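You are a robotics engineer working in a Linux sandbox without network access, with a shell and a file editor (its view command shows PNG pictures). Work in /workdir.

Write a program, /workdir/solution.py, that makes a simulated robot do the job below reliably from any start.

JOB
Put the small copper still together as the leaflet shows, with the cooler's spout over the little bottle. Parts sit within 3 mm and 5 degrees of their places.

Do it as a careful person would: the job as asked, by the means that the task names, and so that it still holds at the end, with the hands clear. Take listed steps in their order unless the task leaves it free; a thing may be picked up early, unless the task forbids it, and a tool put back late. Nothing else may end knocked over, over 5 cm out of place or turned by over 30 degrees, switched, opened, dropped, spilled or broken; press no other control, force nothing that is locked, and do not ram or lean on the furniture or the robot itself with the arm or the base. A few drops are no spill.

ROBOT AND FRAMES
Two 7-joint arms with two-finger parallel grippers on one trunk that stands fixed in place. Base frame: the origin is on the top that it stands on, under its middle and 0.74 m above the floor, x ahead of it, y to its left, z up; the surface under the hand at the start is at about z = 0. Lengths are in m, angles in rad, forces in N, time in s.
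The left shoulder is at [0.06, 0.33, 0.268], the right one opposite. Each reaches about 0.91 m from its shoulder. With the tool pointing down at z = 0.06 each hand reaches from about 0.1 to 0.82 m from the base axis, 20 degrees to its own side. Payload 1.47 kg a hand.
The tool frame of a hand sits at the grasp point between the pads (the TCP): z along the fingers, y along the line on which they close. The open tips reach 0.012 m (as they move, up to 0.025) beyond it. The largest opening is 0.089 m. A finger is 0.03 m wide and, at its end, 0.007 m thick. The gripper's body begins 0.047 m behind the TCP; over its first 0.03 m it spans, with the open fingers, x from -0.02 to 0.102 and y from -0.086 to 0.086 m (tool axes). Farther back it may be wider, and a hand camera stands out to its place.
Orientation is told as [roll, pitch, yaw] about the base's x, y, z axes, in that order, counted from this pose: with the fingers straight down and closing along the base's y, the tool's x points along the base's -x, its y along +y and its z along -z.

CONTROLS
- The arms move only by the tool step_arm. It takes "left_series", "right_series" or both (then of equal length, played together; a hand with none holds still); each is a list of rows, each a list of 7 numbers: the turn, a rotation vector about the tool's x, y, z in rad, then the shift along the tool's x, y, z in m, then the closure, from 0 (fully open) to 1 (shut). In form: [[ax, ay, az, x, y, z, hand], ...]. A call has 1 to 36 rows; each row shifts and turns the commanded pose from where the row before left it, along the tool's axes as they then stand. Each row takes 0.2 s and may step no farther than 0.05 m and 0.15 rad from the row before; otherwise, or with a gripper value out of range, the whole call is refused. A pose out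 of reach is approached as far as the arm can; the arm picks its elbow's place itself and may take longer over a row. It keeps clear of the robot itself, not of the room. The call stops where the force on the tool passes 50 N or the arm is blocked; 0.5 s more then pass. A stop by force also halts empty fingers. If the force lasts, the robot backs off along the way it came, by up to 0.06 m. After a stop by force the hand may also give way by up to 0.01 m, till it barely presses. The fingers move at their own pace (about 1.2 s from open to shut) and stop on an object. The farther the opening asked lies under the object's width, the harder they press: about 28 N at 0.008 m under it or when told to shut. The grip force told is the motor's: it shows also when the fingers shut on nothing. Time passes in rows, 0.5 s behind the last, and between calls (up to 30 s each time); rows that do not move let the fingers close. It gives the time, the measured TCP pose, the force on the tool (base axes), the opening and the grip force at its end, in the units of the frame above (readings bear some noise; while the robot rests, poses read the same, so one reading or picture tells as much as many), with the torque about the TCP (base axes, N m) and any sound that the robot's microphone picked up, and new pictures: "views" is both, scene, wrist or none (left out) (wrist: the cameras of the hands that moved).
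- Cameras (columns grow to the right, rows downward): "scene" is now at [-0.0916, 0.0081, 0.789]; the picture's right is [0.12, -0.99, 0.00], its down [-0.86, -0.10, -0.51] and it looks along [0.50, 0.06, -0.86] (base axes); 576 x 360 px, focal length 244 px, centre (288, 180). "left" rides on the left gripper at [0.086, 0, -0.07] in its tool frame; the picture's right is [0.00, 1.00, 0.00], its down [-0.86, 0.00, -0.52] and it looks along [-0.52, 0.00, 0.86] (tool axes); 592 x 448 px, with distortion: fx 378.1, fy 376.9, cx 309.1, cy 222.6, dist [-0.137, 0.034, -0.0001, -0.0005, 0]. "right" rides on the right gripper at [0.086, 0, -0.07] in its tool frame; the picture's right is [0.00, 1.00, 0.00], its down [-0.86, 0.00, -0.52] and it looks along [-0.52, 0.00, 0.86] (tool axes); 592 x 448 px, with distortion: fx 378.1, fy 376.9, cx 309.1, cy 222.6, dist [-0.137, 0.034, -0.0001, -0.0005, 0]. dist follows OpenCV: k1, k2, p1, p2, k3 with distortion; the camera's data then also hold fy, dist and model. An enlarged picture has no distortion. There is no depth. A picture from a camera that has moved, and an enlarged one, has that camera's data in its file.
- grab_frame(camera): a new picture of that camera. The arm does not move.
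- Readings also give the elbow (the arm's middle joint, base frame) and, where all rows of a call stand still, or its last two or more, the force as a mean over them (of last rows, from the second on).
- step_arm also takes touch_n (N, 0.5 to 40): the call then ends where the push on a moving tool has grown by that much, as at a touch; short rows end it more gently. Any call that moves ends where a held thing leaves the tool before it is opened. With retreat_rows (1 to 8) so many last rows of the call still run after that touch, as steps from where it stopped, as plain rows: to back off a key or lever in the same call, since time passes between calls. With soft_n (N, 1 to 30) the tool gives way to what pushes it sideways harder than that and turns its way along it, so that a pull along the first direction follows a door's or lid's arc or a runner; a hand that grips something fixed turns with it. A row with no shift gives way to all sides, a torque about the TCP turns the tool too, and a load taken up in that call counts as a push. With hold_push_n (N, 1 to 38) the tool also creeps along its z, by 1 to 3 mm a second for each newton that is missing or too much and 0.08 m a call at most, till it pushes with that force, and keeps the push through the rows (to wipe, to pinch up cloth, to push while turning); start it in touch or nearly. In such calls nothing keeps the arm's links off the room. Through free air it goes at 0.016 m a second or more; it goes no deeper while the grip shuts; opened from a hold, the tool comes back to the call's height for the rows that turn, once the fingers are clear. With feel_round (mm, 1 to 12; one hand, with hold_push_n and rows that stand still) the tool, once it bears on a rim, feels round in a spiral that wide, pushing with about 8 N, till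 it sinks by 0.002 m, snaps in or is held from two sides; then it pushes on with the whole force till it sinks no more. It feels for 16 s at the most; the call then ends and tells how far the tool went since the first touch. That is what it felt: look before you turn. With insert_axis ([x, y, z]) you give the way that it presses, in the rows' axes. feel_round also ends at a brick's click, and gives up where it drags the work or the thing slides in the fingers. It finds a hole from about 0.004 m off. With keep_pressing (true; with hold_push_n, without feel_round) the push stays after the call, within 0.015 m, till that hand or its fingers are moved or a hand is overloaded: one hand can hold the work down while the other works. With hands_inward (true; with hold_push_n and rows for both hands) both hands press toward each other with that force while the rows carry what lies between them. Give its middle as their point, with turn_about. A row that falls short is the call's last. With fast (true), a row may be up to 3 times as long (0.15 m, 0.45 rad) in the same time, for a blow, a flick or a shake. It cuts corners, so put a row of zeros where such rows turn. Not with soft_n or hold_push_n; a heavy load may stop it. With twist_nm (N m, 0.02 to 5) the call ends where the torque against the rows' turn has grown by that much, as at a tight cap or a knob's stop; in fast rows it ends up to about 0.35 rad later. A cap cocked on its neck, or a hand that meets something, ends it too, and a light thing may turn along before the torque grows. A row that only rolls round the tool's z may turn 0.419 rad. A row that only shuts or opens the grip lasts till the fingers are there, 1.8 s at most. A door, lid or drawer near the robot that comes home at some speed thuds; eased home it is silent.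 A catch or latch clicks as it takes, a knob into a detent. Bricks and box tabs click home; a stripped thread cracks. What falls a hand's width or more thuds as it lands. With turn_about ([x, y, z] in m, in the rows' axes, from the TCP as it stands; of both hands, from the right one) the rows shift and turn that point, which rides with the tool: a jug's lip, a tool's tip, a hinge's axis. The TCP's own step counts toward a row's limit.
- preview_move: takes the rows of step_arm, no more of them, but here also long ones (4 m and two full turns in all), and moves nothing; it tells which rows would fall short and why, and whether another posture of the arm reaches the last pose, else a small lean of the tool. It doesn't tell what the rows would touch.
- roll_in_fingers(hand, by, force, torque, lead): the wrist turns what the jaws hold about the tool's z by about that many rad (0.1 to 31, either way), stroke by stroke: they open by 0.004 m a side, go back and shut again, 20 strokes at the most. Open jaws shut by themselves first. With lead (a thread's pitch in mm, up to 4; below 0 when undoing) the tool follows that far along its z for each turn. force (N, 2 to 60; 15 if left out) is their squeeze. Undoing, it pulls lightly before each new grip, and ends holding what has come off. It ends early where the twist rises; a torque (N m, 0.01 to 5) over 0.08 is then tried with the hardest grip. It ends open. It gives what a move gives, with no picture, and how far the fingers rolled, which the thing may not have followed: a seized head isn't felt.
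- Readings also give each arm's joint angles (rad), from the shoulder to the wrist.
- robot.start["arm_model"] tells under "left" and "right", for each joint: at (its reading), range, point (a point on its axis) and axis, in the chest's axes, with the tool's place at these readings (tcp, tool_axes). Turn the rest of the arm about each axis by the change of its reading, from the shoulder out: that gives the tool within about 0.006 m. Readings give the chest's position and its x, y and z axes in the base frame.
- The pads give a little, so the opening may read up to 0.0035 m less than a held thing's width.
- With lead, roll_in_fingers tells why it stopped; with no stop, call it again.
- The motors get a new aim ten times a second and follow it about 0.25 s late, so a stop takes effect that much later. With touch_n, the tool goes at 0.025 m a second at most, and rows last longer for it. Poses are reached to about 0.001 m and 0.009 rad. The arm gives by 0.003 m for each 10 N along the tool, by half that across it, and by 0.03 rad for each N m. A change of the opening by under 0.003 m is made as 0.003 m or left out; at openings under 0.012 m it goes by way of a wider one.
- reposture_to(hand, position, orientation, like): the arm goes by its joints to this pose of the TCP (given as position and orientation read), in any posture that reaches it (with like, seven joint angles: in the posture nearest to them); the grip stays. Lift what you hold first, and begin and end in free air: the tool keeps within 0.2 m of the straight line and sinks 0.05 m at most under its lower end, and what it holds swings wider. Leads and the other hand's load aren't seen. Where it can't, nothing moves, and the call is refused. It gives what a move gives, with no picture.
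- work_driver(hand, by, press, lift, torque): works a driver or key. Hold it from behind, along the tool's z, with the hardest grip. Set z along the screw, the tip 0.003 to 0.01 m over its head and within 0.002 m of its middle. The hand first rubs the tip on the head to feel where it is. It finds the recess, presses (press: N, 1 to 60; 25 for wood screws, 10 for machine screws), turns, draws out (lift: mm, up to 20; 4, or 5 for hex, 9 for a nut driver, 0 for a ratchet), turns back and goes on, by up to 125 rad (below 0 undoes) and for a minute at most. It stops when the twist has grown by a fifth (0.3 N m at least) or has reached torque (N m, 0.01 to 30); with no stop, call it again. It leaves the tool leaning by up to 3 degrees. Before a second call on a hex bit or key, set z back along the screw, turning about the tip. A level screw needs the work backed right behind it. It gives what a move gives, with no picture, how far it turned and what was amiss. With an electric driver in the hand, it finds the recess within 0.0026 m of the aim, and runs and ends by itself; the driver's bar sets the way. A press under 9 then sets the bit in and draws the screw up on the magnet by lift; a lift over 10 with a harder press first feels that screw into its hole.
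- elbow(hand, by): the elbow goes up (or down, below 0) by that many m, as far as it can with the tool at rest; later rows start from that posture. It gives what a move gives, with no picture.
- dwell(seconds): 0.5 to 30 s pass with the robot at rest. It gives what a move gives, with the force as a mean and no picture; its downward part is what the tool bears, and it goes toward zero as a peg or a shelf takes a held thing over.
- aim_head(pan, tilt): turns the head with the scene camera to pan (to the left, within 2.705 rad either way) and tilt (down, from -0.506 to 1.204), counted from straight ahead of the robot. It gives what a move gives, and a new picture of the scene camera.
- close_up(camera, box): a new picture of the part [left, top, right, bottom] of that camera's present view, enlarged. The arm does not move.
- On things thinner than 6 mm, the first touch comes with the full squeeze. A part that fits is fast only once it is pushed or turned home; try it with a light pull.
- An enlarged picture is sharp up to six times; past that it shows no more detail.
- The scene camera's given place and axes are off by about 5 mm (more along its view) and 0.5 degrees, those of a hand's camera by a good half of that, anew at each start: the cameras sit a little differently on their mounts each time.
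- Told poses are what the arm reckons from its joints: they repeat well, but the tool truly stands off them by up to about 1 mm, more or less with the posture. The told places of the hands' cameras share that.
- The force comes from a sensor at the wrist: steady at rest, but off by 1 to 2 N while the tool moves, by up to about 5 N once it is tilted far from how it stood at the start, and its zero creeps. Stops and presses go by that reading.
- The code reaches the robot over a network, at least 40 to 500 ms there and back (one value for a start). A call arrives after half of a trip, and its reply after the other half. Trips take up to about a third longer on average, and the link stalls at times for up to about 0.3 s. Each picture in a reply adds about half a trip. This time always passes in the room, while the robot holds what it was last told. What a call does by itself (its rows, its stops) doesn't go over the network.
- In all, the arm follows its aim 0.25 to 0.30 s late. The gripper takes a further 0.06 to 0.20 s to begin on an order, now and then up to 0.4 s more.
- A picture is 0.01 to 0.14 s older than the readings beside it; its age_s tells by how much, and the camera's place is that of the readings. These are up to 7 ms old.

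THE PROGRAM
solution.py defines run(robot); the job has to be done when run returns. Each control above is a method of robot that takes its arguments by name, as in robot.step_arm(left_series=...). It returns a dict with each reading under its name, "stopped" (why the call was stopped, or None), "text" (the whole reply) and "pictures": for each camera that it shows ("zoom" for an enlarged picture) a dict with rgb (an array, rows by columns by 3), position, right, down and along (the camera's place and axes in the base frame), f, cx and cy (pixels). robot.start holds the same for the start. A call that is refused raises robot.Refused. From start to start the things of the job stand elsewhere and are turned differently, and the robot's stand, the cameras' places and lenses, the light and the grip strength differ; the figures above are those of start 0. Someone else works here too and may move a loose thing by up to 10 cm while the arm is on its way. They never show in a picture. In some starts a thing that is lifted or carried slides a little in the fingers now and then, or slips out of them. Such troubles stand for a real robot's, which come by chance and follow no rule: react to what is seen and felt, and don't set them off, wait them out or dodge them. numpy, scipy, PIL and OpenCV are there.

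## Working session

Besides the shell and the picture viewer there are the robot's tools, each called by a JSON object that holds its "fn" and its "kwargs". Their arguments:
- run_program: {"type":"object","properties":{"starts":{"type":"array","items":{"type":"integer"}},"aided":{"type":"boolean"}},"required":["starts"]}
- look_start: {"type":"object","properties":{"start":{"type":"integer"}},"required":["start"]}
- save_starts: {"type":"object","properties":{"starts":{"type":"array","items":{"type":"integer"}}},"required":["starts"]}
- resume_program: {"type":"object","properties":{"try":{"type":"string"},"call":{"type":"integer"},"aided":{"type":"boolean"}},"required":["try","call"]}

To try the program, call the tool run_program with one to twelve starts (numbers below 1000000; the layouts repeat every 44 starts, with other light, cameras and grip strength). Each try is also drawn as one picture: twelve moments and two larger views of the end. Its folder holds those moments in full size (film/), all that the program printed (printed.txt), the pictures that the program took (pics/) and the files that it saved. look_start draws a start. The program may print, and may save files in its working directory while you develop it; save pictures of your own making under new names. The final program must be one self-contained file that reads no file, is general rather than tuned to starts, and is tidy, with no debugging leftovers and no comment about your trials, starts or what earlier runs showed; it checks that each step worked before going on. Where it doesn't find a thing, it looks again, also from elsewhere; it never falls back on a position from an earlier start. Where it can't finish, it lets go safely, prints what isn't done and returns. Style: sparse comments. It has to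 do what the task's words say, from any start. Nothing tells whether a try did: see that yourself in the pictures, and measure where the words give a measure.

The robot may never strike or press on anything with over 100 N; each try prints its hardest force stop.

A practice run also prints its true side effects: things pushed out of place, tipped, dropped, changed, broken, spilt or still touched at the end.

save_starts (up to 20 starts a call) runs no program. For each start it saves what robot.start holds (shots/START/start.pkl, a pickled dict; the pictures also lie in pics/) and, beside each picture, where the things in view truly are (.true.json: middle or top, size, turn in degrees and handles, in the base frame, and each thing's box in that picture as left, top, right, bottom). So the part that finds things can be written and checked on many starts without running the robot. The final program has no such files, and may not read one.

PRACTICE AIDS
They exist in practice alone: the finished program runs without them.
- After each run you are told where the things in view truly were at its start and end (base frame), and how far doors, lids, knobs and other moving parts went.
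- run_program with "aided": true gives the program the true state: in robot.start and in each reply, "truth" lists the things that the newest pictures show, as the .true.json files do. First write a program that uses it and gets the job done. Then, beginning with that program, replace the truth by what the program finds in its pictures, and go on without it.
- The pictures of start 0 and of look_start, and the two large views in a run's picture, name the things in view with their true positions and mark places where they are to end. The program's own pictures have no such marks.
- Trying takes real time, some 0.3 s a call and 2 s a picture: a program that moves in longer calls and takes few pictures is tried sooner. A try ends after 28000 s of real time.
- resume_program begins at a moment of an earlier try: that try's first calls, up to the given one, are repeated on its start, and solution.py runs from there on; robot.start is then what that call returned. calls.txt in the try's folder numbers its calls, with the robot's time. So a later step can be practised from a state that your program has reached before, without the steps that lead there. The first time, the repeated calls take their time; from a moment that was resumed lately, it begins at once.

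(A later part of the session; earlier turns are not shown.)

```bash
cd /workdir && grep -n "" runs/029_start88/log.txt | cut -c1-220 | sed -n '25,175p' | grep -vE "go . [0-9]+  \((280 -?550|3[0-9][0-9] -?[0-9]+ (361|419)|263 )"
```

```text
25: 216  26   found burner (506.3 311.6 18.5) tilt 91.0 to 8 score 0.81  |err [-0.2 -0.5  1.2] tilt 90 yaw 97.0
26: 216  26 stock pipe 1.04 | undone 8
27: 330  26 PLAN burner 114s l w35 c8.4 pick (513 313 38) lean 14 to -175 cam 8 place (400 269 49) lean 15 to -90 cam 90 STAGING burner
28: 332  27     grip l 43 ->42.8 F [-0.4 -0.4  0.1]
29: 341  28     go l 21  (495 311 111) lean 14 to -175 cam 8 off [-0.1 -0.3 -0.1] mm [-0.   0.1 -0.1] deg F [ 0.7  0.3 -0.4] w42.8 
30: 344  29   refine #9 burner sup 0.43 0.38 (506.3 312.4 18.7) tilt 91.1 to 7 moved [-0.1  0.8  0.2] mm [-0.   0.2 -0.4] deg  |err [-0.2  0.1  1.3] tilt 90 yaw 97.0
31: 345  30     grip l 55 ->54.8 F [ 0.8  0.3 -0.4]
32: 346  31     go l 1  (498 312 101) lean 14 to -176 cam 7 off [ 0.3 -0.3 -0.1] mm [-0.  -0.   0.2] deg F [ 0.8  0.2 -0.5] w54.8 
33: 351  32     go l 2 {'touch_n': 5} (513 314 38) lean 14 to -176 cam 7 off [-0.5  0.  -0.5] mm [-0.   0.1 -0.3] deg F [ 0.5 -0.3 -0.4] w54.8 
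34: 354  33     grip l 0 ->34.4 F [ 0.4 -0.4 -0.3]
35: 356  34     go l 1  (513 314 68) lean 14 to -176 cam 7 off [ 0.  -0.3  0.4] mm [-0.   0.1  0.1] deg F [ 0.7  0.3 -1.2] w34.4 
36: 382  36     go l 64  (400 269 104) lean 15 to -90 cam 90 off [-0.9  0.4 -0.1] mm [-0.4  0.1 -0. ] deg F [-0.4 -0.5 -0.4] w34.4 
37: 386  38   gauge #10 burner sup 0.54 in tool [ 1.3 -0.6  0.3] mm [ 0.   0.5 -0. ] deg  |err [-0.5  0.1  0.5] tilt 89 yaw 180.0
38: 389  39     go l 1 {'touch_n': 5} (401 268 104) lean 14 to -90 cam 90 off [ 0.8 -0.6 -0.2] mm [ 0.1  0.1 -0. ] deg F [-0.4 -0.6 -0.3] w34.4 
39: 390  40     grip l 0 ->34.4 F [-0.4 -0.7 -0.3]
40: 405  42       STOP step_arm stopped in row 3 (left hand): TOUCH
41: 405  42     go l 70 {'touch_n': 4} (401 268 0) lean 15 to -90 cam 90 off [ 0.2  0.5 50. ] mm [0. 0. 0.] deg F [-0.1 -0.4  0.6] w34.4 SHORT
42: 407  43     grip l 55 ->55.6 F [-0.2 -0.6  0.5]
43: 411  44     go l 2 {'touch_n': 12} (402 249 123) lean 15 to -90 cam 90 off [-0.8 -0.8 -0.1] mm [-0.  -0.2 -0.1] deg F [-0.3 -0.8  0.1] w55.6 
45: 422  46     reposture left [ 0.6 -0.9 -0.7  2.  -0.6  1.9 -1.7]
46: 426  48   refine #12 burner sup 0.41 0.47 (400.6 262.8 29.5) tilt 90.4 to 90 moved [-0.2 -0.1 -1. ] mm [-0.5  0.  -0.5] deg  |err [-1.2  0.5  0.3] tilt 90 yaw 180.0
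47: 426  48 PUT burner True misfit 71.48 [ 40.9 188.5  11.5] mm [-61.3  80.7  79.7] deg
48: 428  49 stock STAND 0.63 0.2 pipe 1.03 cool 1.06 bott 1.21 head 1.07 colu 1.03 boil 0.87 drum 1.19 burn 1.16 | undone 8
49: 447  49 PLAN burner 19s l w35 c4.9 pick (401 296 43) lean 60 to 89 cam -90 place (442 317 45) lean 30 to -105 cam -105 STAGING burner
50: 448  50     grip l 43 ->42.4 F [-0.8 -0.2  0.5]
51: 454  51     go l 18  (402 361 80) lean 60 to 89 cam -90 off [-0.6 -0.3 -0.3] mm [-0.3  0.   0. ] deg F [0.8 3.2 1.3] w42.4 
52: 457  52   refine #15 burner sup 0.47 0.42 (400.4 262.5 30.0) tilt 90.2 to 89 moved [-0.2 -0.3  0.6] mm [ 0.1 -0.  -0.2] deg  |err [-1.3  0.2  1. ] tilt 90 yaw 180.0
53: 459  53     grip l 55 ->55.6 F [1.2 3.2 1.4]
54: 460  54     go l 1  (402 352 76) lean 60 to 89 cam -90 off [ 0.4 -0.1  0.2] mm [0.1 0.  0.2] deg F [1.4 2.9 1.2] w55.6 
55: 465  55     go l 2 {'touch_n': 5} (401 296 43) lean 60 to 89 cam -90 off [-0.9 -0.6 -0.3] mm [ 0.1  0.1 -0.2] deg F [1.3 2.9 1.5] w55.6 
56: 470  56     grip l 0 ->34.4 F [1.2 3.1 1.2]
57: 472  57     go l 1  (400 295 74) lean 60 to 89 cam -91 off [0.5 0.6 0.1] mm [0. 0. 0.] deg F [1.4 2.9 0.8] w34.4 
58: 501  59     go l 68  (442 317 100) lean 30 to -105 cam -105 off [-0.3 -0.1 -0.5] mm [ 0.1 -0.3  0.3] deg F [ 0.3 -0.6 -0.8] w34.4 
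59: 506  61   gauge #16 burner sup 0.54 in tool [ 0.3  0.2 -0.7] mm [ 0.6  0.3 -0.4] deg  |err [-0.8 -2.   0.7] tilt 1 yaw 153.0
60: 509  62     go l 1 {'touch_n': 5} (442 317 100) lean 30 to -104 cam -105 off [ 0.2 -0.2  0.1] mm [-0.4  0.1 -0.1] deg F [ 0.3 -0.6 -0.8] w34.4 
61: 512  63     grip l 0 ->34.4 F [ 0.4 -0.6 -0.8]
62: 531  65       STOP step_arm stopped in row 4 (left hand): TOUCH
63: 531  65     go l 67 {'touch_n': 4} (442 317 0) lean 30 to -104 cam -106 off [ 0.2 -0.1 45.4] mm [0.5 0.  0. ] deg F [ 0.5 -1.1 -0.3] w34.4 SHORT
64: 535  66     grip l 55 ->55.6 F [ 0.6 -0.8 -0.1]
65: 540  67     go l 2 {'touch_n': 12} (433 280 110) lean 30 to -104 cam -106 off [-0.3  0.2  0.3] mm [0. 0. 0.] deg F [ 0.2 -0.9  0. ] w55.6 
67: 551  70   refine #18 burner sup 0.43 0.49 (445.7 331.8 12.0) tilt 0.0 to -12 moved [ 0.5  2.7 -0.7] mm [-0.1 -0.1 -0. ] deg  |err [-0.3  0.8 -0.3] tilt 0 yaw 153.0
68: 551  70 PUT burner True misfit 90.51 [ 86.  257.5  -6. ] mm [-0.  -0.  89.9] deg
69: 554  71 stock STAND 0.62 0.2 pipe 1.02 cool 1.06 bott 1.22 head 1.11 colu 1.02 boil 0.86 drum 1.20 burn 1.16 | undone 8
70: 557  71 PLAN burner 4s l w10 c1.7 pick (446 332 64) lean 0 to -12 cam 30 place (360 74 70) lean 0 to -180 cam 30
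71: 559  72     grip l 18 ->17.6 F [-0.4 -0.1  0.7]
72: 566  73     go l 23  (446 332 139) lean 0 to -12 cam 30 off [1.4 0.6 0.8] mm [ 0.  -0.3  0.4] deg F [-0.1  0.   0.3] w17.6 
73: 569  74   refine #21 burner sup 0.42 0.58 (445.5 331.1 12.0) tilt 0.0 to -51 moved [-0.2 -0.7  0. ] mm [0. 0. 0.] deg  |err [-0.5  0.1 -0.3] tilt 0 yaw 153.0
74: 571  75     grip l 30 ->29.6 F [-0.1  0.   0.3]
75: 572  76     go l 1  (446 331 129) lean 0 to -16 cam 30 off [0.3 0.4 0.1] mm [ 0.   0.2 -0.1] deg F [-0.7  0.2  0.5] w29.6 
76: 578  77     go l 2 {'touch_n': 5} (446 331 64) lean 0 to -61 cam 30 off [-0.2 -0.3 -0.6] mm [ 0.   0.2 -0.1] deg F [-0.3 -0.3  0.3] w29.6 
77: 581  78     grip l 0 ->9.6 F [-0.5 -0.1  3.2]
78: 583  79     go l 1  (446 331 95) lean 0 to -150 cam 30 off [-1.  -0.1 -1.9] mm [-0.1  0.1 -0. ] deg F [-0.7 -0.1 -0.2] w9.6 
79: 595  80     go l 26  (360 74 130) lean 0 to -180 cam 30 off [0.8 0.7 0.6] mm [ 0.   0.  -0.2] deg F [-0.2  0.1 -0.2] w9.6 
80: 601  82   gauge #22 burner sup 0.57 in tool [-0.3 -0.6  0.8] mm [ 0.1  0.3 -0. ] deg  |err [-0.2  0.3  0.4] tilt 0 yaw 153.0
81: 601  82   seat [-0.2  0.5  0. ] mm [0. 0. 0.] deg
82: 604  83     go l 1  (360 75 131) lean 0 to 50 cam 30 off [-1.1 -0.   0.5] mm [ 0.2 -0.2  0.3] deg F [-0.2  0.  -0.1] w9.6 
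83: 609  84     go l 2 {'touch_n': 5} (360 75 90) lean 0 to 50 cam 30 off [ 0.3 -0.2 -0.4] mm [-0.3 -0.1 -0.2] deg F [-0.2 -0.2  0. ] w9.6 
84: 616  85       STOP step_arm stopped in row 15 (left hand): TOUCH
85: 616  85     go l 17 {'touch_n': 4} (360 75 65) lean 0 to 50 cam 30 off [ 0.5 -0.1  6.2] mm [-0.3  0.4 -0.2] deg F [-0.9 -0.2  0.6] w9.6 SHORT
86: 616  85   lower 0.2 [ 0.5 -0.1  0.2] mm [-0.3  0.4 -0.2] deg F [-0.9 -0.2  0.6]
87: 618  86     grip l 30 ->29.6 F [-0.8 -0.1  0.4]
88: 623  87     go l 2 {'touch_n': 12} (362 75 146) lean 1 to 38 cam 30 off [-0.3  0.   0.4] mm [0.  0.  0.1] deg F [-0.9  0.4  0.3] w29.6 
90: 634  89     reposture left [ 0.6 -0.9 -0.7  2.  -0.6  1.9 -1.7]
91: 638  91   refine #24 burner sup 0.68 0.73 (359.7 74.6 18.0) tilt 0.0 to -84 moved [ 0.1  0.1 -0.3] mm [ 0.3 -0.4  0. ] deg  |err [-0.3 -0.4 -0.3] tilt 0 yaw 152.0
92: 638  91 PUT burner True misfit 0.09 [0.  0.3 0. ] mm [ 0.  -0.  89.8] deg
93: 641  92 stock STAND 0.63 0.2 pipe 1.02 cool 1.06 bott 1.22 head 1.07 colu 1.04 boil 0.86 drum 1.20 burn 1.21 | undone 7
94: 684  92 PLAN drum 43s r w58 c2.9 pick (219 336 55) lean 27 to -100 cam -56 place (353 76 72) lean 30 to 165 cam 165
95: 686  93     grip r 66 ->66.0 F [ 0.1 -0.1  0.3]
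96: 699  94     ELBOW miss 316 room 60 [ 123.2 -160.1  504.9] [ 1.2  0.5  0.2  1.9 -0.1  0.3  2.4]
97: 699  94     go r 30  (213 302 122) lean 27 to -100 cam -56 off [ 0.8 -0.   0.2] mm [ 0.2  0.2 -0.1] deg F [0.  0.  0.2] w66.0 
98: 702  95   refine #27 drum sup 0.61 0.57 (233.3 342.4 8.4) tilt 20.0 to -178 moved [ 1.   0.5 -0.8] mm [ 0.5 -0.5  0.2] deg  |err [ 0.9  0.1 -0.7] tilt 20 yaw 36.0
99: 704  96     grip r 78 ->78.0 F [ 0.  -0.1  0.4]
100: 705  97     go r 1  (214 306 111) lean 28 to -101 cam -55 off [-0.4  0.7  0.2] mm [-0.3  0.1 -0.1] deg F [-0.1 -0.2  0.3] w78.0 
101: 711  98     go r 2 {'touch_n': 5} (220 336 54) lean 28 to -101 cam -55 off [ 0.2 -0.7  0.1] mm [ 0.1 -0.4 -0.1] deg F [ 0.2 -0.2  0.3] w78.0 
102: 716  99     grip r 0 ->57.2 F [ 0.3 -0.3  0.5]
103: 718 100     go r 1  (220 335 84) lean 28 to -102 cam -55 off [ 0.1  0.1 -0.2] mm [0. 0. 0.] deg F [ 0.2 -0.1 -0.4] w57.2 
104: 800 105     go r 156  (353 76 132) lean 30 to 165 cam 165 off [ 0.5 -0.3  0.1] mm [ 0.1 -0.1  0.2] deg F [-0.1  0.1  0.3] w57.2 
105: 806 107   gauge #28 drum sup 0.64 in tool [-0.3 -1.1 -1.1] mm [-0.5  0.3  0.3] deg  |err [-1.2 -0.1 -0.2] tilt 1 yaw -96.0
106: 806 107   seat [-1.3  0.   0. ] mm [0. 0. 0.] deg
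107: 812 108     go r 1  (352 77 130) lean 30 to 164 cam 165 off [0.2 0.3 0.4] mm [-0.3 -0.   0.1] deg F [0.  0.2 0.3] w57.2 
108: 818 109     go r 2 {'touch_n': 5} (352 77 89) lean 30 to 164 cam 165 off [-0.1  0.1 -1. ] mm [ 0.1  0.1 -0.3] deg F [-0.3 -0.1  0.2] w57.2 
109: 829 110       STOP step_arm stopped in row 17 (right hand): TOUCH
110: 829 110     go r 17 {'touch_n': 4} (352 77 64) lean 30 to 164 cam 165 off [ 0.4 -0.1  6.2] mm [ 0.  -0.   0.1] deg F [-0.2  0.2  1.6] w57.2 SHORT
111: 829 110   lower 0.2 [ 0.4 -0.1  0.2] mm [ 0.  -0.   0.1] deg F [-0.2  0.2  1.6]
112: 831 111     grip r 78 ->77.6 F [-0.2  0.   1.1]
113: 837 112     go r 2 {'touch_n': 12} (316 88 135) lean 30 to 164 cam 165 off [-0.2 -0.2 -0. ] mm [-0.   0.   0.1] deg F [0.2 0.  1. ] w77.6 
115: 849 114     reposture right [ 0.4 -0.8 -0.7  2.  -0.5  1.8 -1.9]
116: 855 116   refine #30 drum sup 0.54 0.51 (359.3 74.4 24.0) tilt 0.0 to 164 moved [ 0.5  0.1 -0.2] mm [-0.  0. -0.] deg  |err [-0.7 -0.6 -0.4] tilt 0 yaw -96.0
117: 855 116 PUT drum True misfit 0.14 [-0.4  0.1  0. ] mm [   0.    -0.  -119.9] deg
118: 857 117 stock STAND 0.62 0.3 pipe 1.01 cool 1.06 bott 1.22 head 1.09 colu 1.03 boil 0.85 drum 1.21 | undone 6
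119: 862 117 PLAN boiler 5s l w53 c3.0 pick (529 154 90) lean 9 to -94 cam -165 place (356 72 156) lean 30 to -150 cam -150
120: 864 118     grip l 61 ->60.4 F [0.1 0.  0. ]
121: 872 119     go l 21  (529 142 164) lean 9 to -94 cam -165 off [-0.9 -0.9  0.7] mm [-0.2 -0.  -0. ] deg F [ 0.  -0.4  0.1] w60.8 
122: 874 120   refine #33 boiler sup 0.55 0.49 (492.3 155.7 11.3) tilt 28.1 to -1 moved [-0.2 -0.4 -1.2] mm [-0.1 -0.1  0. ] deg  |err [ 0.  -0.5  0.2] tilt 29 yaw -85.0
123: 876 121     grip l 73 ->72.8 F [ 0.  -0.4  0. ]
124: 877 122     go l 1  (528 144 153) lean 9 to -95 cam -165 off [ 0.4 -0.1  0.2] mm [-0.1  0.1  0.1] deg F [ 0.  -0.5  0.5] w72.8 
125: 881 123     go l 2 {'touch_n': 5} (529 154 89) lean 9 to -95 cam -165 off [-0.   0.9  0.3] mm [ 0.3  0.1 -0. ] deg F [ 0.2 -0.4  0.6] w72.8 
126: 886 124     grip l 0 ->52.0 F [ 0.8 -0.1  4. ]
127: 889 125     go l 1  (530 154 121) lean 9 to -96 cam -165 off [-0.4 -0.1 -1.8] mm [0. 0. 0.] deg F [-0.2 -0.3 -1.7] w52.0 
128: 902 126     go l 24  (356 72 211) lean 30 to -150 cam -150 off [0.5 1.4 0.5] mm [-0.   0.2 -0.3] deg F [ 2.1 -0.1 -3.1] w52.0 
129: 907 128   gauge #34 boiler sup 0.50 in tool [-0.1 -0.6  2.1] mm [ 0.4 -0.9 -0.2] deg  |err [ 0.6 -0.4  0.5] tilt 0 yaw -72.0
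130: 907 128   seat [-0.1 -0.2  0. ] mm [0. 0. 0.] deg
131: 912 129     go l 1  (356 72 213) lean 29 to -149 cam -150 off [-0.5 -0.4 -0.7] mm [ 0.2 -0.   0.2] deg F [ 1.9  0.2 -3.1] w52.0 
132: 917 130     go l 1 {'touch_n': 5} (356 72 177) lean 29 to -149 cam -150 off [-0.5  0.3  0.7] mm [ 0.1 -0.1 -0.3] deg F [ 2.1  0.  -3.1] w52.0 
133: 925 131       STOP step_arm stopped in row 16 (left hand): TOUCH
134: 925 131     go l 17 {'touch_n': 4} (356 72 152) lean 29 to -149 cam -150 off [ 0.9 -0.3  6.5] mm [ 0.1 -0.1  0.3] deg F [ 2.2  0.1 -3. ] w52.0 SHORT
135: 925 131   lower 0.5 [ 0.9 -0.3  0.5] mm [ 0.1 -0.1  0.3] deg F [ 2.2  0.1 -3. ]
136: 928 132     grip l 73 ->72.4 F [ 2.   0.1 -0.9]
137: 933 133     go l 2 {'touch_n': 12} (325 53 224) lean 29 to -149 cam -150 off [-0.3  0.2  0.2] mm [-0.1 -0.1 -0.1] deg F [ 2.  -0.2 -1.2] w72.4 
139: 944 135     reposture left [ 0.4 -0.8 -0.7  2.  -0.5  1.8 -1.9]
140: 948 137   refine #36 boiler sup 0.51 0.59 (361.1 74.0 70.0) tilt 0.0 to -115 moved [ 0.5  0.1 -0.5] mm [-0.1  0.1  0. ] deg  |err [ 0.1  0.  -0.2] tilt 0 yaw -72.0
141: 948 137 PUT boiler True misfit 0.47 [ 1.4 -0.3  0. ] mm [ 0.   0.  30.3] deg
142: 951 138 stock STAND 0.61 0.2 pipe 1.01 cool 1.05 bott 1.22 head 1.08 colu 1.00 boil 1.12 | undone 5
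143: 957 138 PLAN column 6s l w53 c0.9 pick (477 55 57) lean 0 to 179 cam -17 place (360 74 187) lean 0 to -180 cam -15
144: 959 139     grip l 61 ->60.4 F [0.3 0.2 0.2]
145: 966 140     go l 23  (477 55 132) lean 0 to 179 cam -17 off [-0.5 -0.   0.7] mm [-0.2  0.2  0.1] deg F [0.  0.1 0.5] w60.4 
146: 969 141   refine #39 column sup 0.60 0.58 (476.7 55.5 12.0) tilt 0.0 to 48 moved [-0.2  0.2  0. ] mm [-0. -0.  0.] deg  |err [-0.3 -0.5  0. ] tilt 0 yaw 112.0
147: 971 142     grip l 73 ->72.4 F [-0.1  0.   0.5]
148: 972 143     go l 1  (477 56 122) lean 0 to -87 cam -17 off [ 0.2 -0.7 -0.4] mm [-0.3  0.2 -0. ] deg F [0.  0.2 0.3] w72.4 
149: 977 144     go l 2 {'touch_n': 5} (477 56 57) lean 0 to -52 cam -17 off [0.4 0.9 0.1] mm [ 0.3 -0.3 -0. ] deg F [ 0.  -0.2  0.3] w72.4 
150: 984 145     grip l 0 ->52.8 F [0.1 0.  0.6]
151: 987 146     go l 1  (477 56 88) lean 0 to -143 cam -17 off [-0.5  0.6 -0.3] mm [0.  0.1 0.1] deg F [ 0.3  0.  -0.5] w52.8 
152: 998 147     go l 24  (360 74 242) lean 0 to -180 cam -15 off [ 0.8 -0.6  0.3] mm [ 0.2  0.2 -0.1] deg F [ 0.3  0.  -1. ] w52.8 
153:1004 149   gauge #40 column sup 0.47 in tool [-1.1  0.4  0.4] mm [-0.1 -0.6 -0. ] deg  |err [-0.5 -0.3 -0.2] tilt 1 yaw 114.0
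154:1004 149   seat [ 0.2 -0.2  0. ] mm [0. 0. 0.] deg
155:1009 150     go l 1  (361 74 243) lean 1 to 178 cam -15 off [-0.6  0.4 -0.3] mm [-0.3 -0.1  0. ] deg F [ 0.1  0.2 -0.7] w52.8 
156:1013 151     go l 1 {'touch_n': 5} (361 74 207) lean 1 to 178 cam -15 off [-0.1 -0.2  0.5] mm [0.3 0.  0. ] deg F [ 0.1  0.1 -1. ] w52.8 
157:1023 152       STOP step_arm stopped in row 15 (left hand): TOUCH
158:1023 152     go l 17 {'touch_n': 4} (361 74 182) lean 1 to 178 cam -15 off [0.2 0.  6.1] mm [-0.3  0.   0. ] deg F [0.2 0.4 0.6] w52.8 SHORT
159:1023 152   lower 0.1 [0.2 0.  0.1] mm [-0.3  0.   0. ] deg F [0.2 0.4 0.6]
160:1025 153     grip l 73 ->72.8 F [0.2 0.4 0.3]
161:1031 154     go l 2 {'touch_n': 12} (360 75 263) lean 1 to 157 cam -15 off [ 0.7 -0.3  0. ] mm [0. 0. 0.] deg F [ 0.   0.4 -0.1] w72.8 
163:1041 156     reposture left [ 0.3 -0.8 -0.6  2.  -0.4  1.8 -1.9]
164:1044 158   refine #42 column sup 0.52 0.48 (361.0 74.4 142.0) tilt 0.0 to 128 moved [ 0.9  0.4 -0.1] mm [ 0.3 -0.   0. ] deg  |err [ 0.  -0.6 -0. ] tilt 0 yaw 114.0
165:1044 158 PUT column True misfit 0.44 [1.3 0.  0. ] mm [ 0.  0. 15.] deg
166:1047 159 stock STAND 0.63 0.2 pipe 1.02 cool 1.06 bott 1.23 head 1.09 colu 0.95 | undone 4
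167:1062 159 PLAN head 15s l w18 c1.8 pick (326 -197 93) lean 15 to 115 cam -65 place (357 79 263) lean 15 to 120 cam -60
168:1064 160     grip l 26 ->26.4 F [-0.2  0.3  0.4]
169:1072 161     go l 26  (317 -179 165) lean 15 to 115 cam -65 off [-4.  -1.   0.8] mm [-0.1  0.1 -0.3] deg F [0.8 0.9 0.1] w26.4 
170:1074 162   refine #45 head sup 0.53 0.50 (327.8 -201.9 12.0) tilt 0.0 to -94 moved [-0.2 -0.   0. ] mm [ 0. -0.  0.] deg  |err [-0.2 -0.9  0. ] tilt 0 yaw 138.0
171:1076 163     grip l 38 ->38.4 F [0.8 1.  0. ]
172:1078 164     go l 1  (318 -182 156) lean 15 to 115 cam -65 off [ 0.9 -0.1  0.1] mm [-0.1 -0.   0.2] deg F [0.4 1.  0.1] w38.4 
173:1083 165     go l 2 {'touch_n': 5} (326 -197 93) lean 15 to 115 cam -65 off [-0.5 -0.2  0.1] mm [-0.2  0.  -0.3] deg F [0.7 1.1 0. ] w38.4 
174:1087 166     grip l 0 ->16.8 F [0.1 0.9 2.3]
175:1090 167     go l 1  (325 -198 124) lean 15 to 115 cam -65 off [ 0.   0.5 -1.6] mm [0.2 0.1 0. ] deg F [ 0.4  1.1 -0.9] w16.8 
```

```bash
cd /workdir && grep -n "" runs/029_start88/log.txt | cut -c1-220 | sed -n '176,300p' | grep -vE "go . [0-9]+  \((280 -?550|3[0-9][0-9] -?[0-9]+ (361|419)|263 )|grip|reposture"
```

```text
176:1108 168     go l 32  (357 79 318) lean 15 to 120 cam -60 off [-0.5 -1.3  1.4] mm [ 0.1  0.1 -0.1] deg F [ 0.6  1.2 -1. ] w16.8 
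177:1113 170   gauge #46 head sup 0.50 in tool [-0.1  0.1  1.7] mm [-0.   0.4 -0. ] deg  |err [ 0.1 -1.   0.1] tilt 0 yaw 145.0
178:1114 170   seat [ 0.6 -0.1  0. ] mm [0. 0. 0.] deg
179:1118 171     go l 1  (358 79 320) lean 15 to 120 cam -60 off [ 0.9  0.6 -0. ] mm [ 0.2 -0.1 -0. ] deg F [ 0.3  1.  -1.4] w16.8 
180:1123 172     go l 1 {'touch_n': 5} (358 79 284) lean 15 to 120 cam -60 off [-1.1  0.1  0.2] mm [ 0.2 -0.2 -0.1] deg F [ 0.4  1.2 -0.6] w16.8 
181:1135 173       STOP step_arm stopped in row 17 (left hand): TOUCH
182:1135 173     go l 17 {'touch_n': 4} (358 79 259) lean 15 to 120 cam -60 off [ 0.4 -0.1  5.3] mm [-0.4 -0.2  0.4] deg F [0.6 1.1 0.5] w16.8 SHORT
183:1135 173   lower -0.7 [ 0.4 -0.1 -0.7] mm [-0.4 -0.2  0.4] deg F [0.6 1.1 0.5]
185:1143 175     go l 2 {'touch_n': 12} (349 95 337) lean 15 to 119 cam -60 off [-0.3  0.7  0.2] mm [-0.  -0.   0.1] deg F [ 0.9  1.1 -0.1] w38.4 
187:1152 178   refine #48 head sup 0.59 0.48 (360.7 73.7 182.3) tilt 0.0 to 158 moved [-0.3  0.2  0.7] mm [0.4 0.2 0. ] deg  |err [-0.3 -0.3  0.3] tilt 0 yaw 145.0
188:1152 178 PUT head True misfit 0.38 [ 1.  -0.6  0. ] mm [ 0.  -0.  15.4] deg
189:1155 179 stock STAND 0.63 0.3 pipe 1.02 cool 1.03 bott 1.23 head 0.86 | undone 3
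190:1190 179 PLAN bottle 35s l w28 c6.6 pick (200 -252 34) lean 22 to 136 cam -178 place (305 287 41) lean 75 to 60 cam -120 STAGING bottle
192:1201 181     go l 29  (179 -232 103) lean 22 to 136 cam -178 off [ 2.8  0.4 -3.5] mm [0.2 0.3 0.5] deg F [ 1.6  1.5 -0.4] w35.2 
193:1205 182   refine #51 bottle sup 0.81 0.76 (229.2 -258.8 13.9) tilt 90.3 to 178 moved [-0.5 -0.6 -1.4] mm [ 0.1  1.1 -0.7] deg  |err [-0.8 -1.5 -0.3] tilt 90 yaw 87.0
195:1208 184     go l 1  (184 -235 93) lean 22 to 133 cam -178 off [-0.1  0.   0.7] mm [ 0.2 -0.1 -0.3] deg F [ 1.3  1.5 -0.5] w35.2 
196:1212 185     go l 2 {'touch_n': 5} (200 -252 33) lean 22 to 133 cam -178 off [-0.   0.4 -0.1] mm [-0.3 -0.2  0.2] deg F [1.5 1.6 0.1] w35.2 
198:1216 187     go l 1  (200 -253 63) lean 22 to 133 cam -178 off [ 0.3  0.7 -0.3] mm [0.1 0.1 0.1] deg F [ 1.7  1.6 -1. ] w27.2 
199:1244 189     go l 88  (305 287 96) lean 75 to 60 cam -120 off [-101.9 -265.3   11.3] mm [ 13.1 -50.2  -8.1] deg F [0.3 2.4 0.7] w27.2 SHORT
200:1244 189   TRAVEL FAILED left (305 287 96) lean 75 to 60 cam -120 [-1.2  1.2  1.5  2.9 -1.5  0.4 -1. ]
202:1268 192     go l 48  (200 -252 88) lean 22 to 133 cam -178 off [-0.   0.4  1.1] mm [-0.3  0.  -0.3] deg F [ 1.5  1.3 -0.8] w27.2 
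203:1272 194   gauge #52 bottle sup 0.54 in tool [ 0.5 -0.5 -0.3] mm [-0.   0.4 -0. ] deg  |err [-0.5 -0.6  0.3] tilt 90 yaw 88.0
204:1275 195     go l 1 {'touch_n': 5} (200 -252 88) lean 22 to 134 cam -178 off [ 0.6 -0.4 -0.6] mm [ 0.2 -0.   0.2] deg F [ 1.8  1.2 -1.1] w27.2 
206:1294 198       STOP step_arm stopped in row 3 (left hand): TOUCH
207:1294 198     go l 58 {'touch_n': 4} (201 -252 0) lean 22 to 134 cam -178 off [-0.5 -0.1 32.6] mm [0.1 0.  0. ] deg F [1.5 1.7 0.3] w27.2 SHORT
209:1301 200     go l 2 {'touch_n': 12} (181 -231 102) lean 22 to 135 cam -178 off [-0.1 -0.7 -0. ] mm [-0.1 -0.  -0. ] deg F [ 2.   1.1 -0.4] w35.2 
210:1303 201     preview refused l at (240 -232 200) lean 22 to 134 cam -178 of 29 left hand would fall short: row 3 (row 3: the arm would meet the other arm; short by 0.025 m and 0.0 rad; another posture of the arm reac
211:1304 201     preview refused l at (240 -232 200) lean 22 to 134 cam -178 of 30 left hand would fall short: row 3 (row 3: the arm would meet the other arm; short by 0.025 m and 0.0 rad; another posture of the arm reac
212:1306 201     preview refused l at (240 -232 200) lean 22 to 134 cam -178 of 31 left hand would fall short: row ..6 (row 3: the arm would meet the other arm; short by 0.025 m and 0.0 rad; another posture of the arm re
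213:1306 201     preview refused l at (240 -232 200) lean 22 to 134 cam -178 of 32 left hand would fall short: row 3 (row 3: the arm would meet the other arm; short by 0.025 m and 0.0 rad; another posture of the arm reac
214:1306 201   TRAVEL FAILED left (280 550 400) lean 0 to -180 cam -94 [ 0.3  0.9  1.3  2.  -1.4  1.1 -0.9]
215:1310 202     go l 8 {'touch_n': 8} (181 -232 420) lean 22 to 134 cam -178 off [   0.1    0.5 -274.8] mm [0. 0. 0.] deg F [ 1.5  1.3 -0.3] w35.2 SHORT
216:1310 202     REPOSTURE left [ 0.3  0.8  1.4  2.  -1.3  1.1 -0.9]
217:1318 203       NOTE heard: thud, thud
218:1320 204   refine #54 bottle sup 0.76 0.79 (231.2 -259.9 12.4) tilt 91.2 to 178 moved [ 2.3 -0.8 -1.5] mm [-0.  -0.9  0.2] deg  |err [ 1.2 -1.8 -2.2] tilt 90 yaw 88.0
219:1320 204 PUT bottle False misfit 79.50 [ -87.6 -204.2  -11.6] mm [ 10.1 -91.  -13.1] deg
232:1404 227 calibrate True 9 (404.0 49.3 0.3) tilt 0.0 to 0 [-48.9 -34.9  -0.4] mm [  0.    0.  -24.5] deg left [ 0.9 -3.3 -2.1] mm [-0.3  0.1  0.1] deg right [-0.9  2.7 -0.8] mm [0.  0.2 0.1] deg scene [1.5 2.3 0. ] mm
233:1406 227 search ['drum', 'boiler', 'column', 'head'] views [57, 58, 59, 60, 61, 62, 63, 64, 65]
234:1430 227   found drum NOT
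235:1431 227   found boiler (458.1 228.5 68.6) tilt 110.4 to 114 score 0.70  |err [-0.6  0.4  0.1] tilt 109 yaw 6.0
236:1431 227   found column NOT
237:1431 227   found head NOT
238:1465 228     go l 15  (512 286 323) lean 14 to 160 cam -20 off [ 0.9  0.6 -0.5] mm [-0.1  0.3  0.2] deg F [ 0.9  0.6 -0.6] w35.2 
239:1474 230     go l 24  (197 337 323) lean 14 to 17 cam -163 off [-0.6  0.5 -0.2] mm [-0.2 -0.2 -0.2] deg F [-1.  -0.4  0.4] w35.2 
240:1481 232     go l 13  (170 45 323) lean 14 to 57 cam -123 off [ 0.2 -0.2 -1. ] mm [-0.1  0.2 -0. ] deg F [-0.2  0.6  0.3] w35.2 
242:1494 235     go r 15  (512 -277 323) lean 14 to -160 cam 20 off [-0.3 -0.1 -0.5] mm [-0.   0.1 -0. ] deg F [0.3 0.3 1.1] w77.6 
243:1504 237     go r 24  (197 -330 323) lean 14 to -17 cam 163 off [ 0.4 -0.5  0.1] mm [ 0.2 -0.   0.1] deg F [0.3 0.1 0.3] w77.6 
244:1510 239     go r 13  (170 -22 323) lean 14 to -57 cam 123 off [ 0.5  0.1 -0.8] mm [0.  0.  0.2] deg F [0.4 0.2 0.4] w77.6 
246:1521 241 search ['drum', 'column', 'head'] views [57, 58, 59, 60, 61, 62, 63, 64, 65, 66, 67, 68, 69, 70, 71]
247:1544 241   found drum NOT
248:1544 241   found column (419.5 297.7 38.9) tilt 91.0 to 96 score 0.64  |err [-0.  -0.5  0.5] tilt 90 yaw -174.0
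249:1544 241   found head NOT
250:1580 242     go l 20  (487 44 304) lean 14 to 74 cam -106 off [-0.1 -0.3 -1. ] mm [ 0.1  0.  -0. ] deg F [0.2 0.4 0.2] w35.2 
251:1589 244     go l 23  (344 443 304) lean 14 to -154 cam 26 off [-0.4 -0.1 -0.3] mm [-0.2  0.2 -0.2] deg F [ 1.1  0.3 -0.6] w35.2 
252:1603 246     ELBOW miss 138 room 60 [-181.9  178.   350.9] [-0.5 -1.4  0.6  2.4  0.6  2.3  3.1]
253:1603 246     go l 26  (110 160 304) lean 14 to -0 cam 180 off [ 1.2 -0.9 -0.6] mm [ 0.2 -0.1  0.4] deg F [-1.4 -0.2  0.5] w35.2 
254:1607 247     preview refused l at (116 170 309) lean 14 to -0 cam 173 of 36 left hand would fall short: row ..4 (row 3: the arm would meet the robot's body; short by 0.006 m and 0.052 rad; another posture of the arm 
255:1622 249     ELBOW miss 44 room 60 [-76.9 534.  436.8] [ 0.8 -1.1 -0.7  2.  -0.7  2.  -1.5]
258:1633 251     go r 21  (487 -20 304) lean 14 to -74 cam 106 off [ 1.5 -0.5  0.9] mm [ 0.1  0.  -0.2] deg F [-0.1  0.2  0.6] w77.6 
259:1644 253     go r 23  (344 -441 304) lean 14 to 154 cam -26 off [ 0.2 -0.8 -0.5] mm [-0.1 -0.4  0.1] deg F [0.2 0.3 0.8] w77.6 
260:1659 255     ELBOW miss 139 room 60 [-173.  -159.9  343. ] [-0.5 -1.5  0.6  2.4  0.7  2.3  3. ]
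261:1659 255     go r 26  (110 -140 304) lean 14 to -0 cam 180 off [ 0.2 -0.4  1.4] mm [0.1 0.3 0.5] deg F [ 0.4  0.3 -0.2] w77.6 
264:1679 259 search ['drum', 'head'] views [57, 58, 59, 60, 61, 62, 63, 64, 65, 66, 67, 68, 69, 70, 71, 72, 73, 74, 75, 76, 77]
265:1703 259   found drum (386.5 103.2 2.7) tilt 7.3 to 137 score 0.55  |err [-2552.1 -1014.5   741.1] tilt 90 yaw 7.0
266:1703 259   found head (314.4 506.6 39.7) tilt 115.9 to -34 score 0.60  |err [-1.   0.2 -0.5] tilt 115 yaw -154.0
267:1703 259 stock STAND MOVED 0.10 7.2 pipe 0.96 cool 1.04 bott 1.16 head -0.05 GONE colu 0.16 GONE boil 0.08 GONE drum 0.55 GONE burn 1.25 | undone 7
268:1734 259 PLAN drum 32s l w58 c1.7 pick (381 108 64) lean 7 to 137 cam -29 place (383 106 86) lean 0 to -180 cam -20
270:1743 261     go l 21  (374 115 138) lean 7 to 137 cam -29 off [2.  0.3 0.5] mm [-0.  -0.2  0.1] deg F [ 0.9  0.1 -0.5] w65.2 
271:1745 262   refine #78 drum sup 0.16 0.31 (386.5 102.3 3.8) tilt 6.8 to 129 moved [ 0.  -0.8  1.1] mm [-0.2  1.  -0.1] deg  |err [-2551.6 -1015.2   742.2] tilt 90 yaw 7.0
285:1832 284 search ['drum'] views [79, 80, 81, 82, 83, 84, 85, 86, 87]
286:1839 284   found drum NOT
287:1852 285     go l 15  (512 286 323) lean 14 to 160 cam -20 off [ 0.8 -0.2  0.8] mm [-0.1  0.   0. ] deg F [ 1.4  0.5 -1.1] w65.2 
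288:1864 287     go l 24  (197 337 323) lean 14 to 17 cam -163 off [-0.1 -1.  -0.7] mm [0.2 0.  0.1] deg F [-0.8 -0.8  0.6] w65.2 
289:1869 289     go l 13  (170 45 323) lean 14 to 57 cam -123 off [-0.  -0.   1.1] mm [-0.1 -0.2  0.2] deg F [-0.1  0.2  0.1] w65.2 
291:1883 292     go r 15  (512 -277 323) lean 14 to -160 cam 20 off [-1.2  0.8  0.1] mm [0.1 0.  0. ] deg F [0.2 0.4 0.8] w77.6 
292:1894 294     go r 24  (197 -330 323) lean 14 to -17 cam 163 off [-0.  -1.7 -0.3] mm [0.  0.1 0.3] deg F [0.7 0.3 0.4] w77.6 
293:1900 296     go r 13  (170 -22 323) lean 14 to -57 cam 123 off [ 0.6  0.9 -0.8] mm [ 0.1 -0.1  0.1] deg F [0.5 0.3 0.3] w77.6 
295:1910 298 search ['drum'] views [79, 80, 81, 82, 83, 84, 85, 86, 87, 88, 89, 90, 91, 92, 93]
296:1921 298   found drum NOT
297:1941 299     go l 20  (487 44 304) lean 14 to 74 cam -106 off [2.4 0.5 0.3] mm [ 0.1 -0.   0.1] deg F [ 0.   0.3 -0.1] w65.2 
298:1951 301     go l 23  (344 443 304) lean 14 to -154 cam 26 off [-1.5 -0.4 -0.3] mm [-0.2 -0.2 -0.1] deg F [ 1.  -0.2 -1.1] w65.2 
299:1954 302     preview refused l at (122 173 304) lean 13 to -1 cam 173 of 26 left hand would fall short: row ..23 (row 22: the arm would meet the robot's body; short by 0.016 m and 0.122 rad; another posture of the ar
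300:1968 303     ELBOW miss 347 room 60 [154.8  59.9 187.9] [-1.9 -2.   0.2  2.3 -0.1  2.8  1.1]
```

View /workdir/runs/029_start88/film.png

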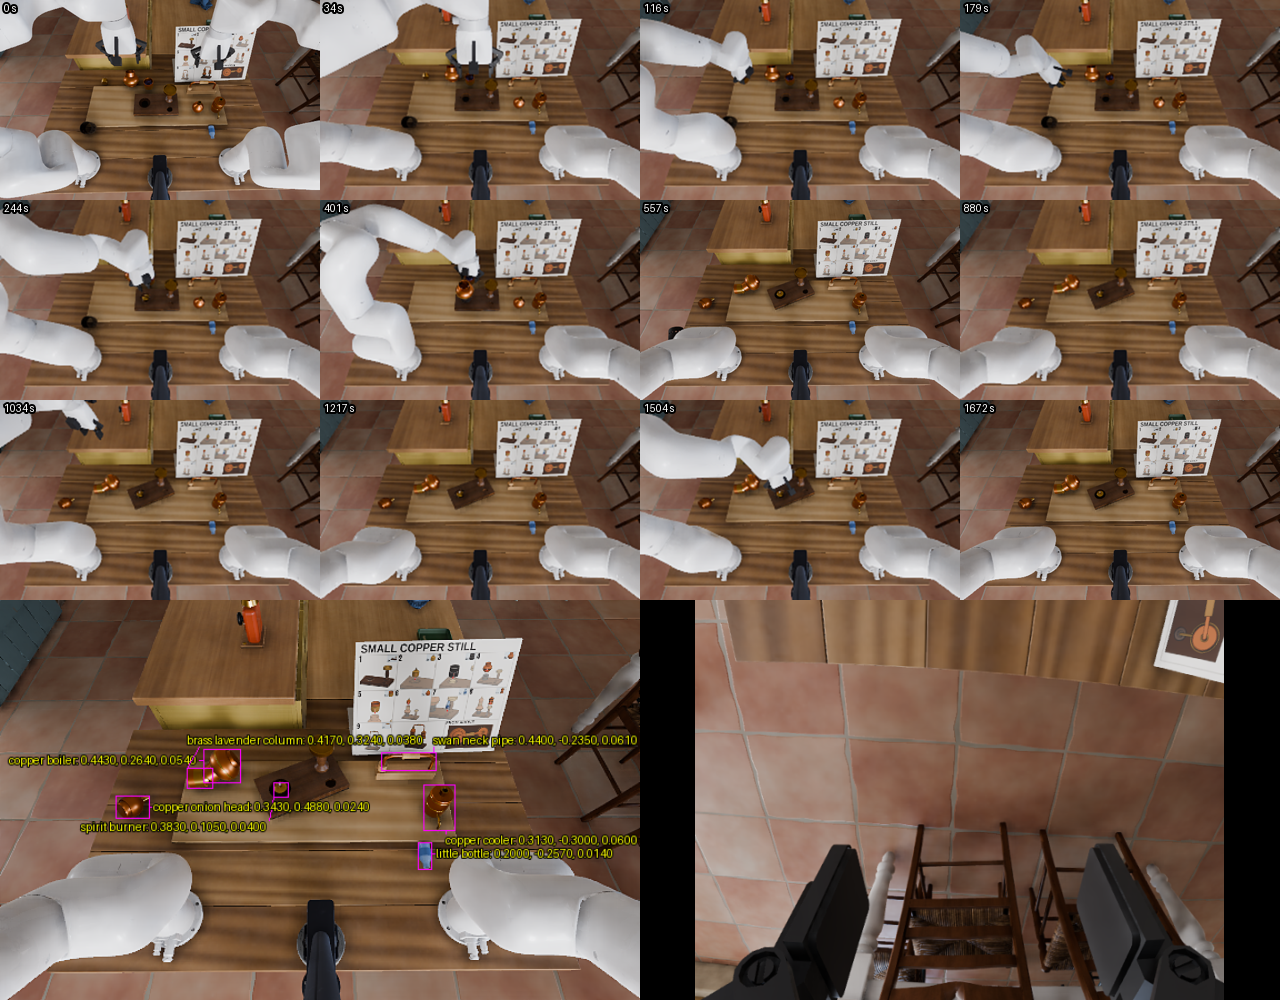

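```bash
cd /workdir && grep -n "" runs/029_start56/log.txt | cut -c1-200 | grep -E "PLAN|PUT|stock|found|MISFITS|refine .* bottle|gauge|TRAVEL|NOTE|lower|REPOST" | sed -n '30,90p'
```

```text
142: 812 135   lower 1.4 [0.6 0.3 1.4] mm [-0.2  0.1  0. ] deg F [ 0.5 -0.2 -2. ]
147: 832 140 PUT boiler True misfit 0.49 [1.4 0.4 0. ] mm [  0.   0. -15.] deg
148: 835 141 stock STAND 0.52 0.9 pipe 0.85 cool 1.01 bott 0.94 head 1.06 colu 1.02 boil 1.09 | undone 5
149: 843 141 PLAN column 9s l w53 c0.8 pick (409 447 57) lean 0 to -92 cam 30 place (309 174 187) lean 0 to -180 cam 30
159: 899 152   gauge #47 column sup 0.42 in tool [-0.   0.3 -0.1] mm [-0.  -0.3  0. ] deg  |err [-0.1 -0.4  0.8] tilt 0 yaw 36.0
165: 919 155   lower 0.8 [1.4 0.2 0.8] mm [-0.  -0.  -0.2] deg F [0.4 0.  0.3]
171: 941 161 PUT column True misfit 0.54 [ 1.6 -0.   0. ] mm [ 0.   0.  -0.2] deg
172: 943 162 stock STAND 0.51 1.0 pipe 0.85 cool 1.01 bott 0.94 head 1.06 colu 1.00 | undone 4
173: 952 162 PLAN head 9s l w18 c1.1 pick (280 -77 94) lean 0 to -53 cam -105 place (309 174 265) lean 0 to -180 cam -105
183:1003 173   gauge #53 head sup 0.44 in tool [ 1.5  0.2 -1.4] mm [-0.  0. -0.] deg  |err [ 0.2 -2.   0.7] tilt 0 yaw -163.0
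189:1022 176   lower 0.7 [ 0.5 -0.1  0.7] mm [-0.4  0.  -0.3] deg F [0.1 0.  0.2]
194:1043 181 PUT head True misfit 0.53 [ 1.5 -0.3  0. ] mm [-0.   0.  14.7] deg
195:1045 182 stock STAND 0.52 0.9 pipe 0.84 cool 1.01 bott 0.93 head 0.87 | undone 3
196:1063 182 PLAN bottle 18s l w16 c1.6 pick (169 -122 73) lean 0 to 111 cam 178 place (268 44 97) lean 0 to -180 cam 180
199:1077 185   refine #58 bottle sup 0.53 0.51 (170.2 -121.6 0.0) tilt 0.0 to -65 moved [0.8 0.2 0. ] mm [ 0.  0. -0.] deg  |err [ 0.2 -0.6  0. ] tilt 0 yaw -20.0
206:1109 193   gauge #59 bottle sup 0.47 in tool [ 2.2 -0.3 -0.9] mm [ 0.   0.3 -0. ] deg  |err [-0.6 -0.5  0.7] tilt 0 yaw -19.0
212:1127 196   lower 0.8 [-0.2  0.1  0.8] mm [ 0.2  0.1 -0.2] deg F [ 0.1 -0.3  0.4]
217:1151 202   refine #61 bottle sup 0.55 0.56 (268.8 44.6 24.0) tilt 0.0 to -39 moved [ 0.9  0.  -0.8] mm [-0.2 -0.1 -0. ] deg  |err [ 0.8 -1.4  0. ] tilt 0 yaw -21.0
218:1151 202 PUT bottle True misfit 0.21 [0.5 0.4 0. ] mm [ 0.   0.  -0.2] deg
219:1153 203 stock STAND 0.52 0.9 pipe 0.84 cool 1.02 bott 1.18 head 0.88 | undone 2
220:1160 203 PLAN cooler 7s l w54 c1.2 pick (280 -201 73) lean 0 to 100 cam -165 place (327 44 183) lean 0 to -180 cam -165
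230:1212 214   gauge #65 cooler sup 0.37 in tool [ 0.1 -0.6 -1.1] mm [ 0.1 -0.8 -0.6] deg  |err [-0.3 -1.   0.9] tilt 0 yaw -90.0
236:1230 217   lower 1.5 [0.4 0.1 1.5] mm [-0.4 -0.1  0.3] deg F [ 0.4  0.  -1.9]
241:1252 222 PUT cooler True misfit 0.44 [1.3 0.2 0. ] mm [-0.   0.   0.5] deg
242:1255 223 stock STAND 0.53 1.1 pipe 0.86 cool 0.96 bott 1.16 head 0.89 | undone 1
243:1262 223 PLAN pipe 7s l w18 c1.4 pick (389 -136 113) lean 0 to 90 cam -90 place (318 109 302) lean 0 to 98 cam -82
253:1307 234   gauge #71 pipe sup 0.44 in tool [1.4 0.3 1. ] mm [ 0.9  0.8 -0.1] deg  |err [-0.1 -1.3  0.5] tilt 1 yaw -82.0
259:1329 237   lower 0.5 [ 0.1 -0.1  0.5] mm [-0.2 -0.2 -0.2] deg F [ 0.9 -0.1  0.8]
264:1347 242 PUT pipe True misfit 0.32 [ 0.9 -0.2  0. ] mm [-0.  -0.  -0.4] deg
265:1348 243 stock STAND 0.55 1.0 pipe 0.96 cool 0.90 bott 1.13 head 0.91 | undone 0
274:1392 250   refine #76 bottle sup 0.60 0.00 0.70 (267.2 44.6 27.4) tilt 0.4 to -74 moved [-1.6  0.   3.4] mm [ 0.4  0.1 -0. ] deg  |err [-0.7 -1.6  3.4] tilt 0 yaw -21.0
277:1393 250 MISFITS 0.20 0.56 0.45 0.34 0.25 1.19 0.41 0.11
278:1404 250 PLAN bottle 10s r w16 c2.9 pick (255 44 97) lean 30 to -179 cam 180 place (256 44 94) lean 30 to 180 cam 180
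281:1415 253   refine #79 bottle sup 0.69 0.55 (268.2 45.8 24.0) tilt 0.0 to 126 moved [ 1.   1.2 -3.4] mm [-0.4 -0.1 -0. ] deg  |err [ 0.2 -0.2  0. ] tilt 0 yaw -21.0
288:1441 261   gauge #80 bottle sup 0.51 in tool [ 0.1 -0.4  0.1] mm [-0.1 -0.5  0. ] deg  |err [-1.2  0.2  0.1] tilt 0 yaw -21.0
294:1460 264   lower 0.6 [ 0.5 -0.6  0.6] mm [ 0.2 -0.   0.3] deg F [0.6 0.9 1.1]
298:1478 269   refine #82 bottle sup 0.53 0.55 (270.4 44.3 24.0) tilt 0.0 to 4 moved [ 1.7 -0.1 -0.6] mm [-0.2  0.  -0. ] deg  |err [ 0.4 -0.7  0. ] tilt 0 yaw -21.0
299:1478 269 PUT bottle True misfit 0.71 [2.1 0.1 0. ] mm [ 0.  -0.   0.3] deg
313:1590 290   found pipe (332.6 112.2 289.8) tilt 90.2 to 101 score 0.67  |err [-0.4 -0.7  1.4] tilt 13 yaw -79.0
314:1590 290 stock STAND 0.53 1.1 pipe 0.66 GONE cool 0.91 bott 1.11 head 0.81 | undone 1
315:1619 290 PLAN pipe 30s l w18 c1.1 pick (332 112 302) lean 2 to -177 cam -79 place (315 109 302) lean 15 to -172 cam -82
325:1656 301   gauge #94 pipe sup 0.36 in tool [-0.7  0.3 -0. ] mm [ 1.1 -0.4 -0.4] deg  |err [-1.  -1.6  1.5] tilt 2 yaw -82.0
331:1674 304   lower 1.2 [-0.3 -0.9  1.2] mm [-0.  -0.3 -0.1] deg F [0.6 0.  0.3]
336:1693 309 PUT pipe True misfit 0.55 [ 1.6 -0.4  0. ] mm [ 0.  0. -0.] deg
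337:1695 310 stock STAND 0.53 1.0 pipe 0.98 cool 0.92 bott 1.13 head 0.88 | undone 0
346:1746 317   refine #99 bottle sup 0.58 0.00 0.70 (268.4 43.9 27.3) tilt 0.3 to -49 moved [-2.  -0.4  3.3] mm [0.3 0.2 0. ] deg  |err [-1.5 -1.2  3.3] tilt 0 yaw -21.0
349:1747 317 MISFITS 0.20 0.56 0.44 0.38 0.25 1.11 0.34 0.39
350:1753 317 PLAN bottle 5s l w18 c1.4 pick (319 109 302) lean 0 to 98 cam -83 place (389 -136 113) lean 0 to 90 cam -90 STAGING pipe
360:1794 328   gauge #103 pipe sup 0.48 in tool [-1.9  0.3 -0. ] mm [0.6 0.5 0.2] deg  |err [-0.2 -0.2  0.3] tilt 1 yaw -90.0
369:1836 337 PUT pipe True misfit 105.61 [  71.9 -244.6 -189.6] mm [ 1.1  1.6 -7.3] deg
370:1838 338 stock STAND 0.51 1.0 pipe 0.90 cool 0.96 bott 1.13 head 0.87 | undone 2
379:1882 345   refine #108 bottle sup 0.59 0.00 0.70 (268.2 43.8 27.6) tilt 0.5 to -21 moved [-0.2 -0.   0.3] mm [-0.1  0.2  0. ] deg  |err [-1.6 -1.2  3.6] tilt 0 yaw -21.0
381:1883 345 MISFITS 0.20 0.56 0.44 0.37 0.28 1.22 0.31 105.61
382:1892 345 PLAN bottle 9s l w54 c0.7 pick (327 45 183) lean 0 to -91 cam -134 place (275 -111 73) lean 0 to -180 cam -135 STAGING cooler
392:1931 356   gauge #112 cooler sup 0.42 in tool [-0.1 -0.5 -0.1] mm [ 0.3 -0.8  0.1] deg  |err [ 1.2 -1.2  0.3] tilt 0 yaw -90.0
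401:1976 365 PUT cooler True misfit 65.55 [ -50.8 -155.  -110. ] mm [ 0.  -0.  -0.4] deg
402:1978 366 stock STAND 0.50 0.9 pipe 0.90 cool 1.06 bott 1.13 head 0.85 | undone 3
411:2025 373   refine #117 bottle sup 0.60 0.00 0.68 (268.5 43.9 27.2) tilt 0.4 to -35 moved [ 0.3  0.1 -0.5] mm [ 0.1 -0.1 -0. ] deg  |err [-1.3 -1.2  3.2] tilt 0 yaw -21.0
412:2025 373 MISFITS 0.20 0.56 0.47 0.43 0.31 1.06 65.55 105.61
413:2033 373 PLAN bottle 8s r w28 c1.4 pick (266 44 75) lean 15 to -179 cam -180 place (265 44 71) lean 15 to 180 cam 180
416:2043 376   refine #120 bottle sup 0.73 0.58 (269.0 44.5 24.0) tilt 0.0 to -7 moved [ 0.5  0.6 -3.1] mm [-0.2 -0.3  0. ] deg  |err [-1.  -0.5  0. ] tilt 0 yaw -21.0
```

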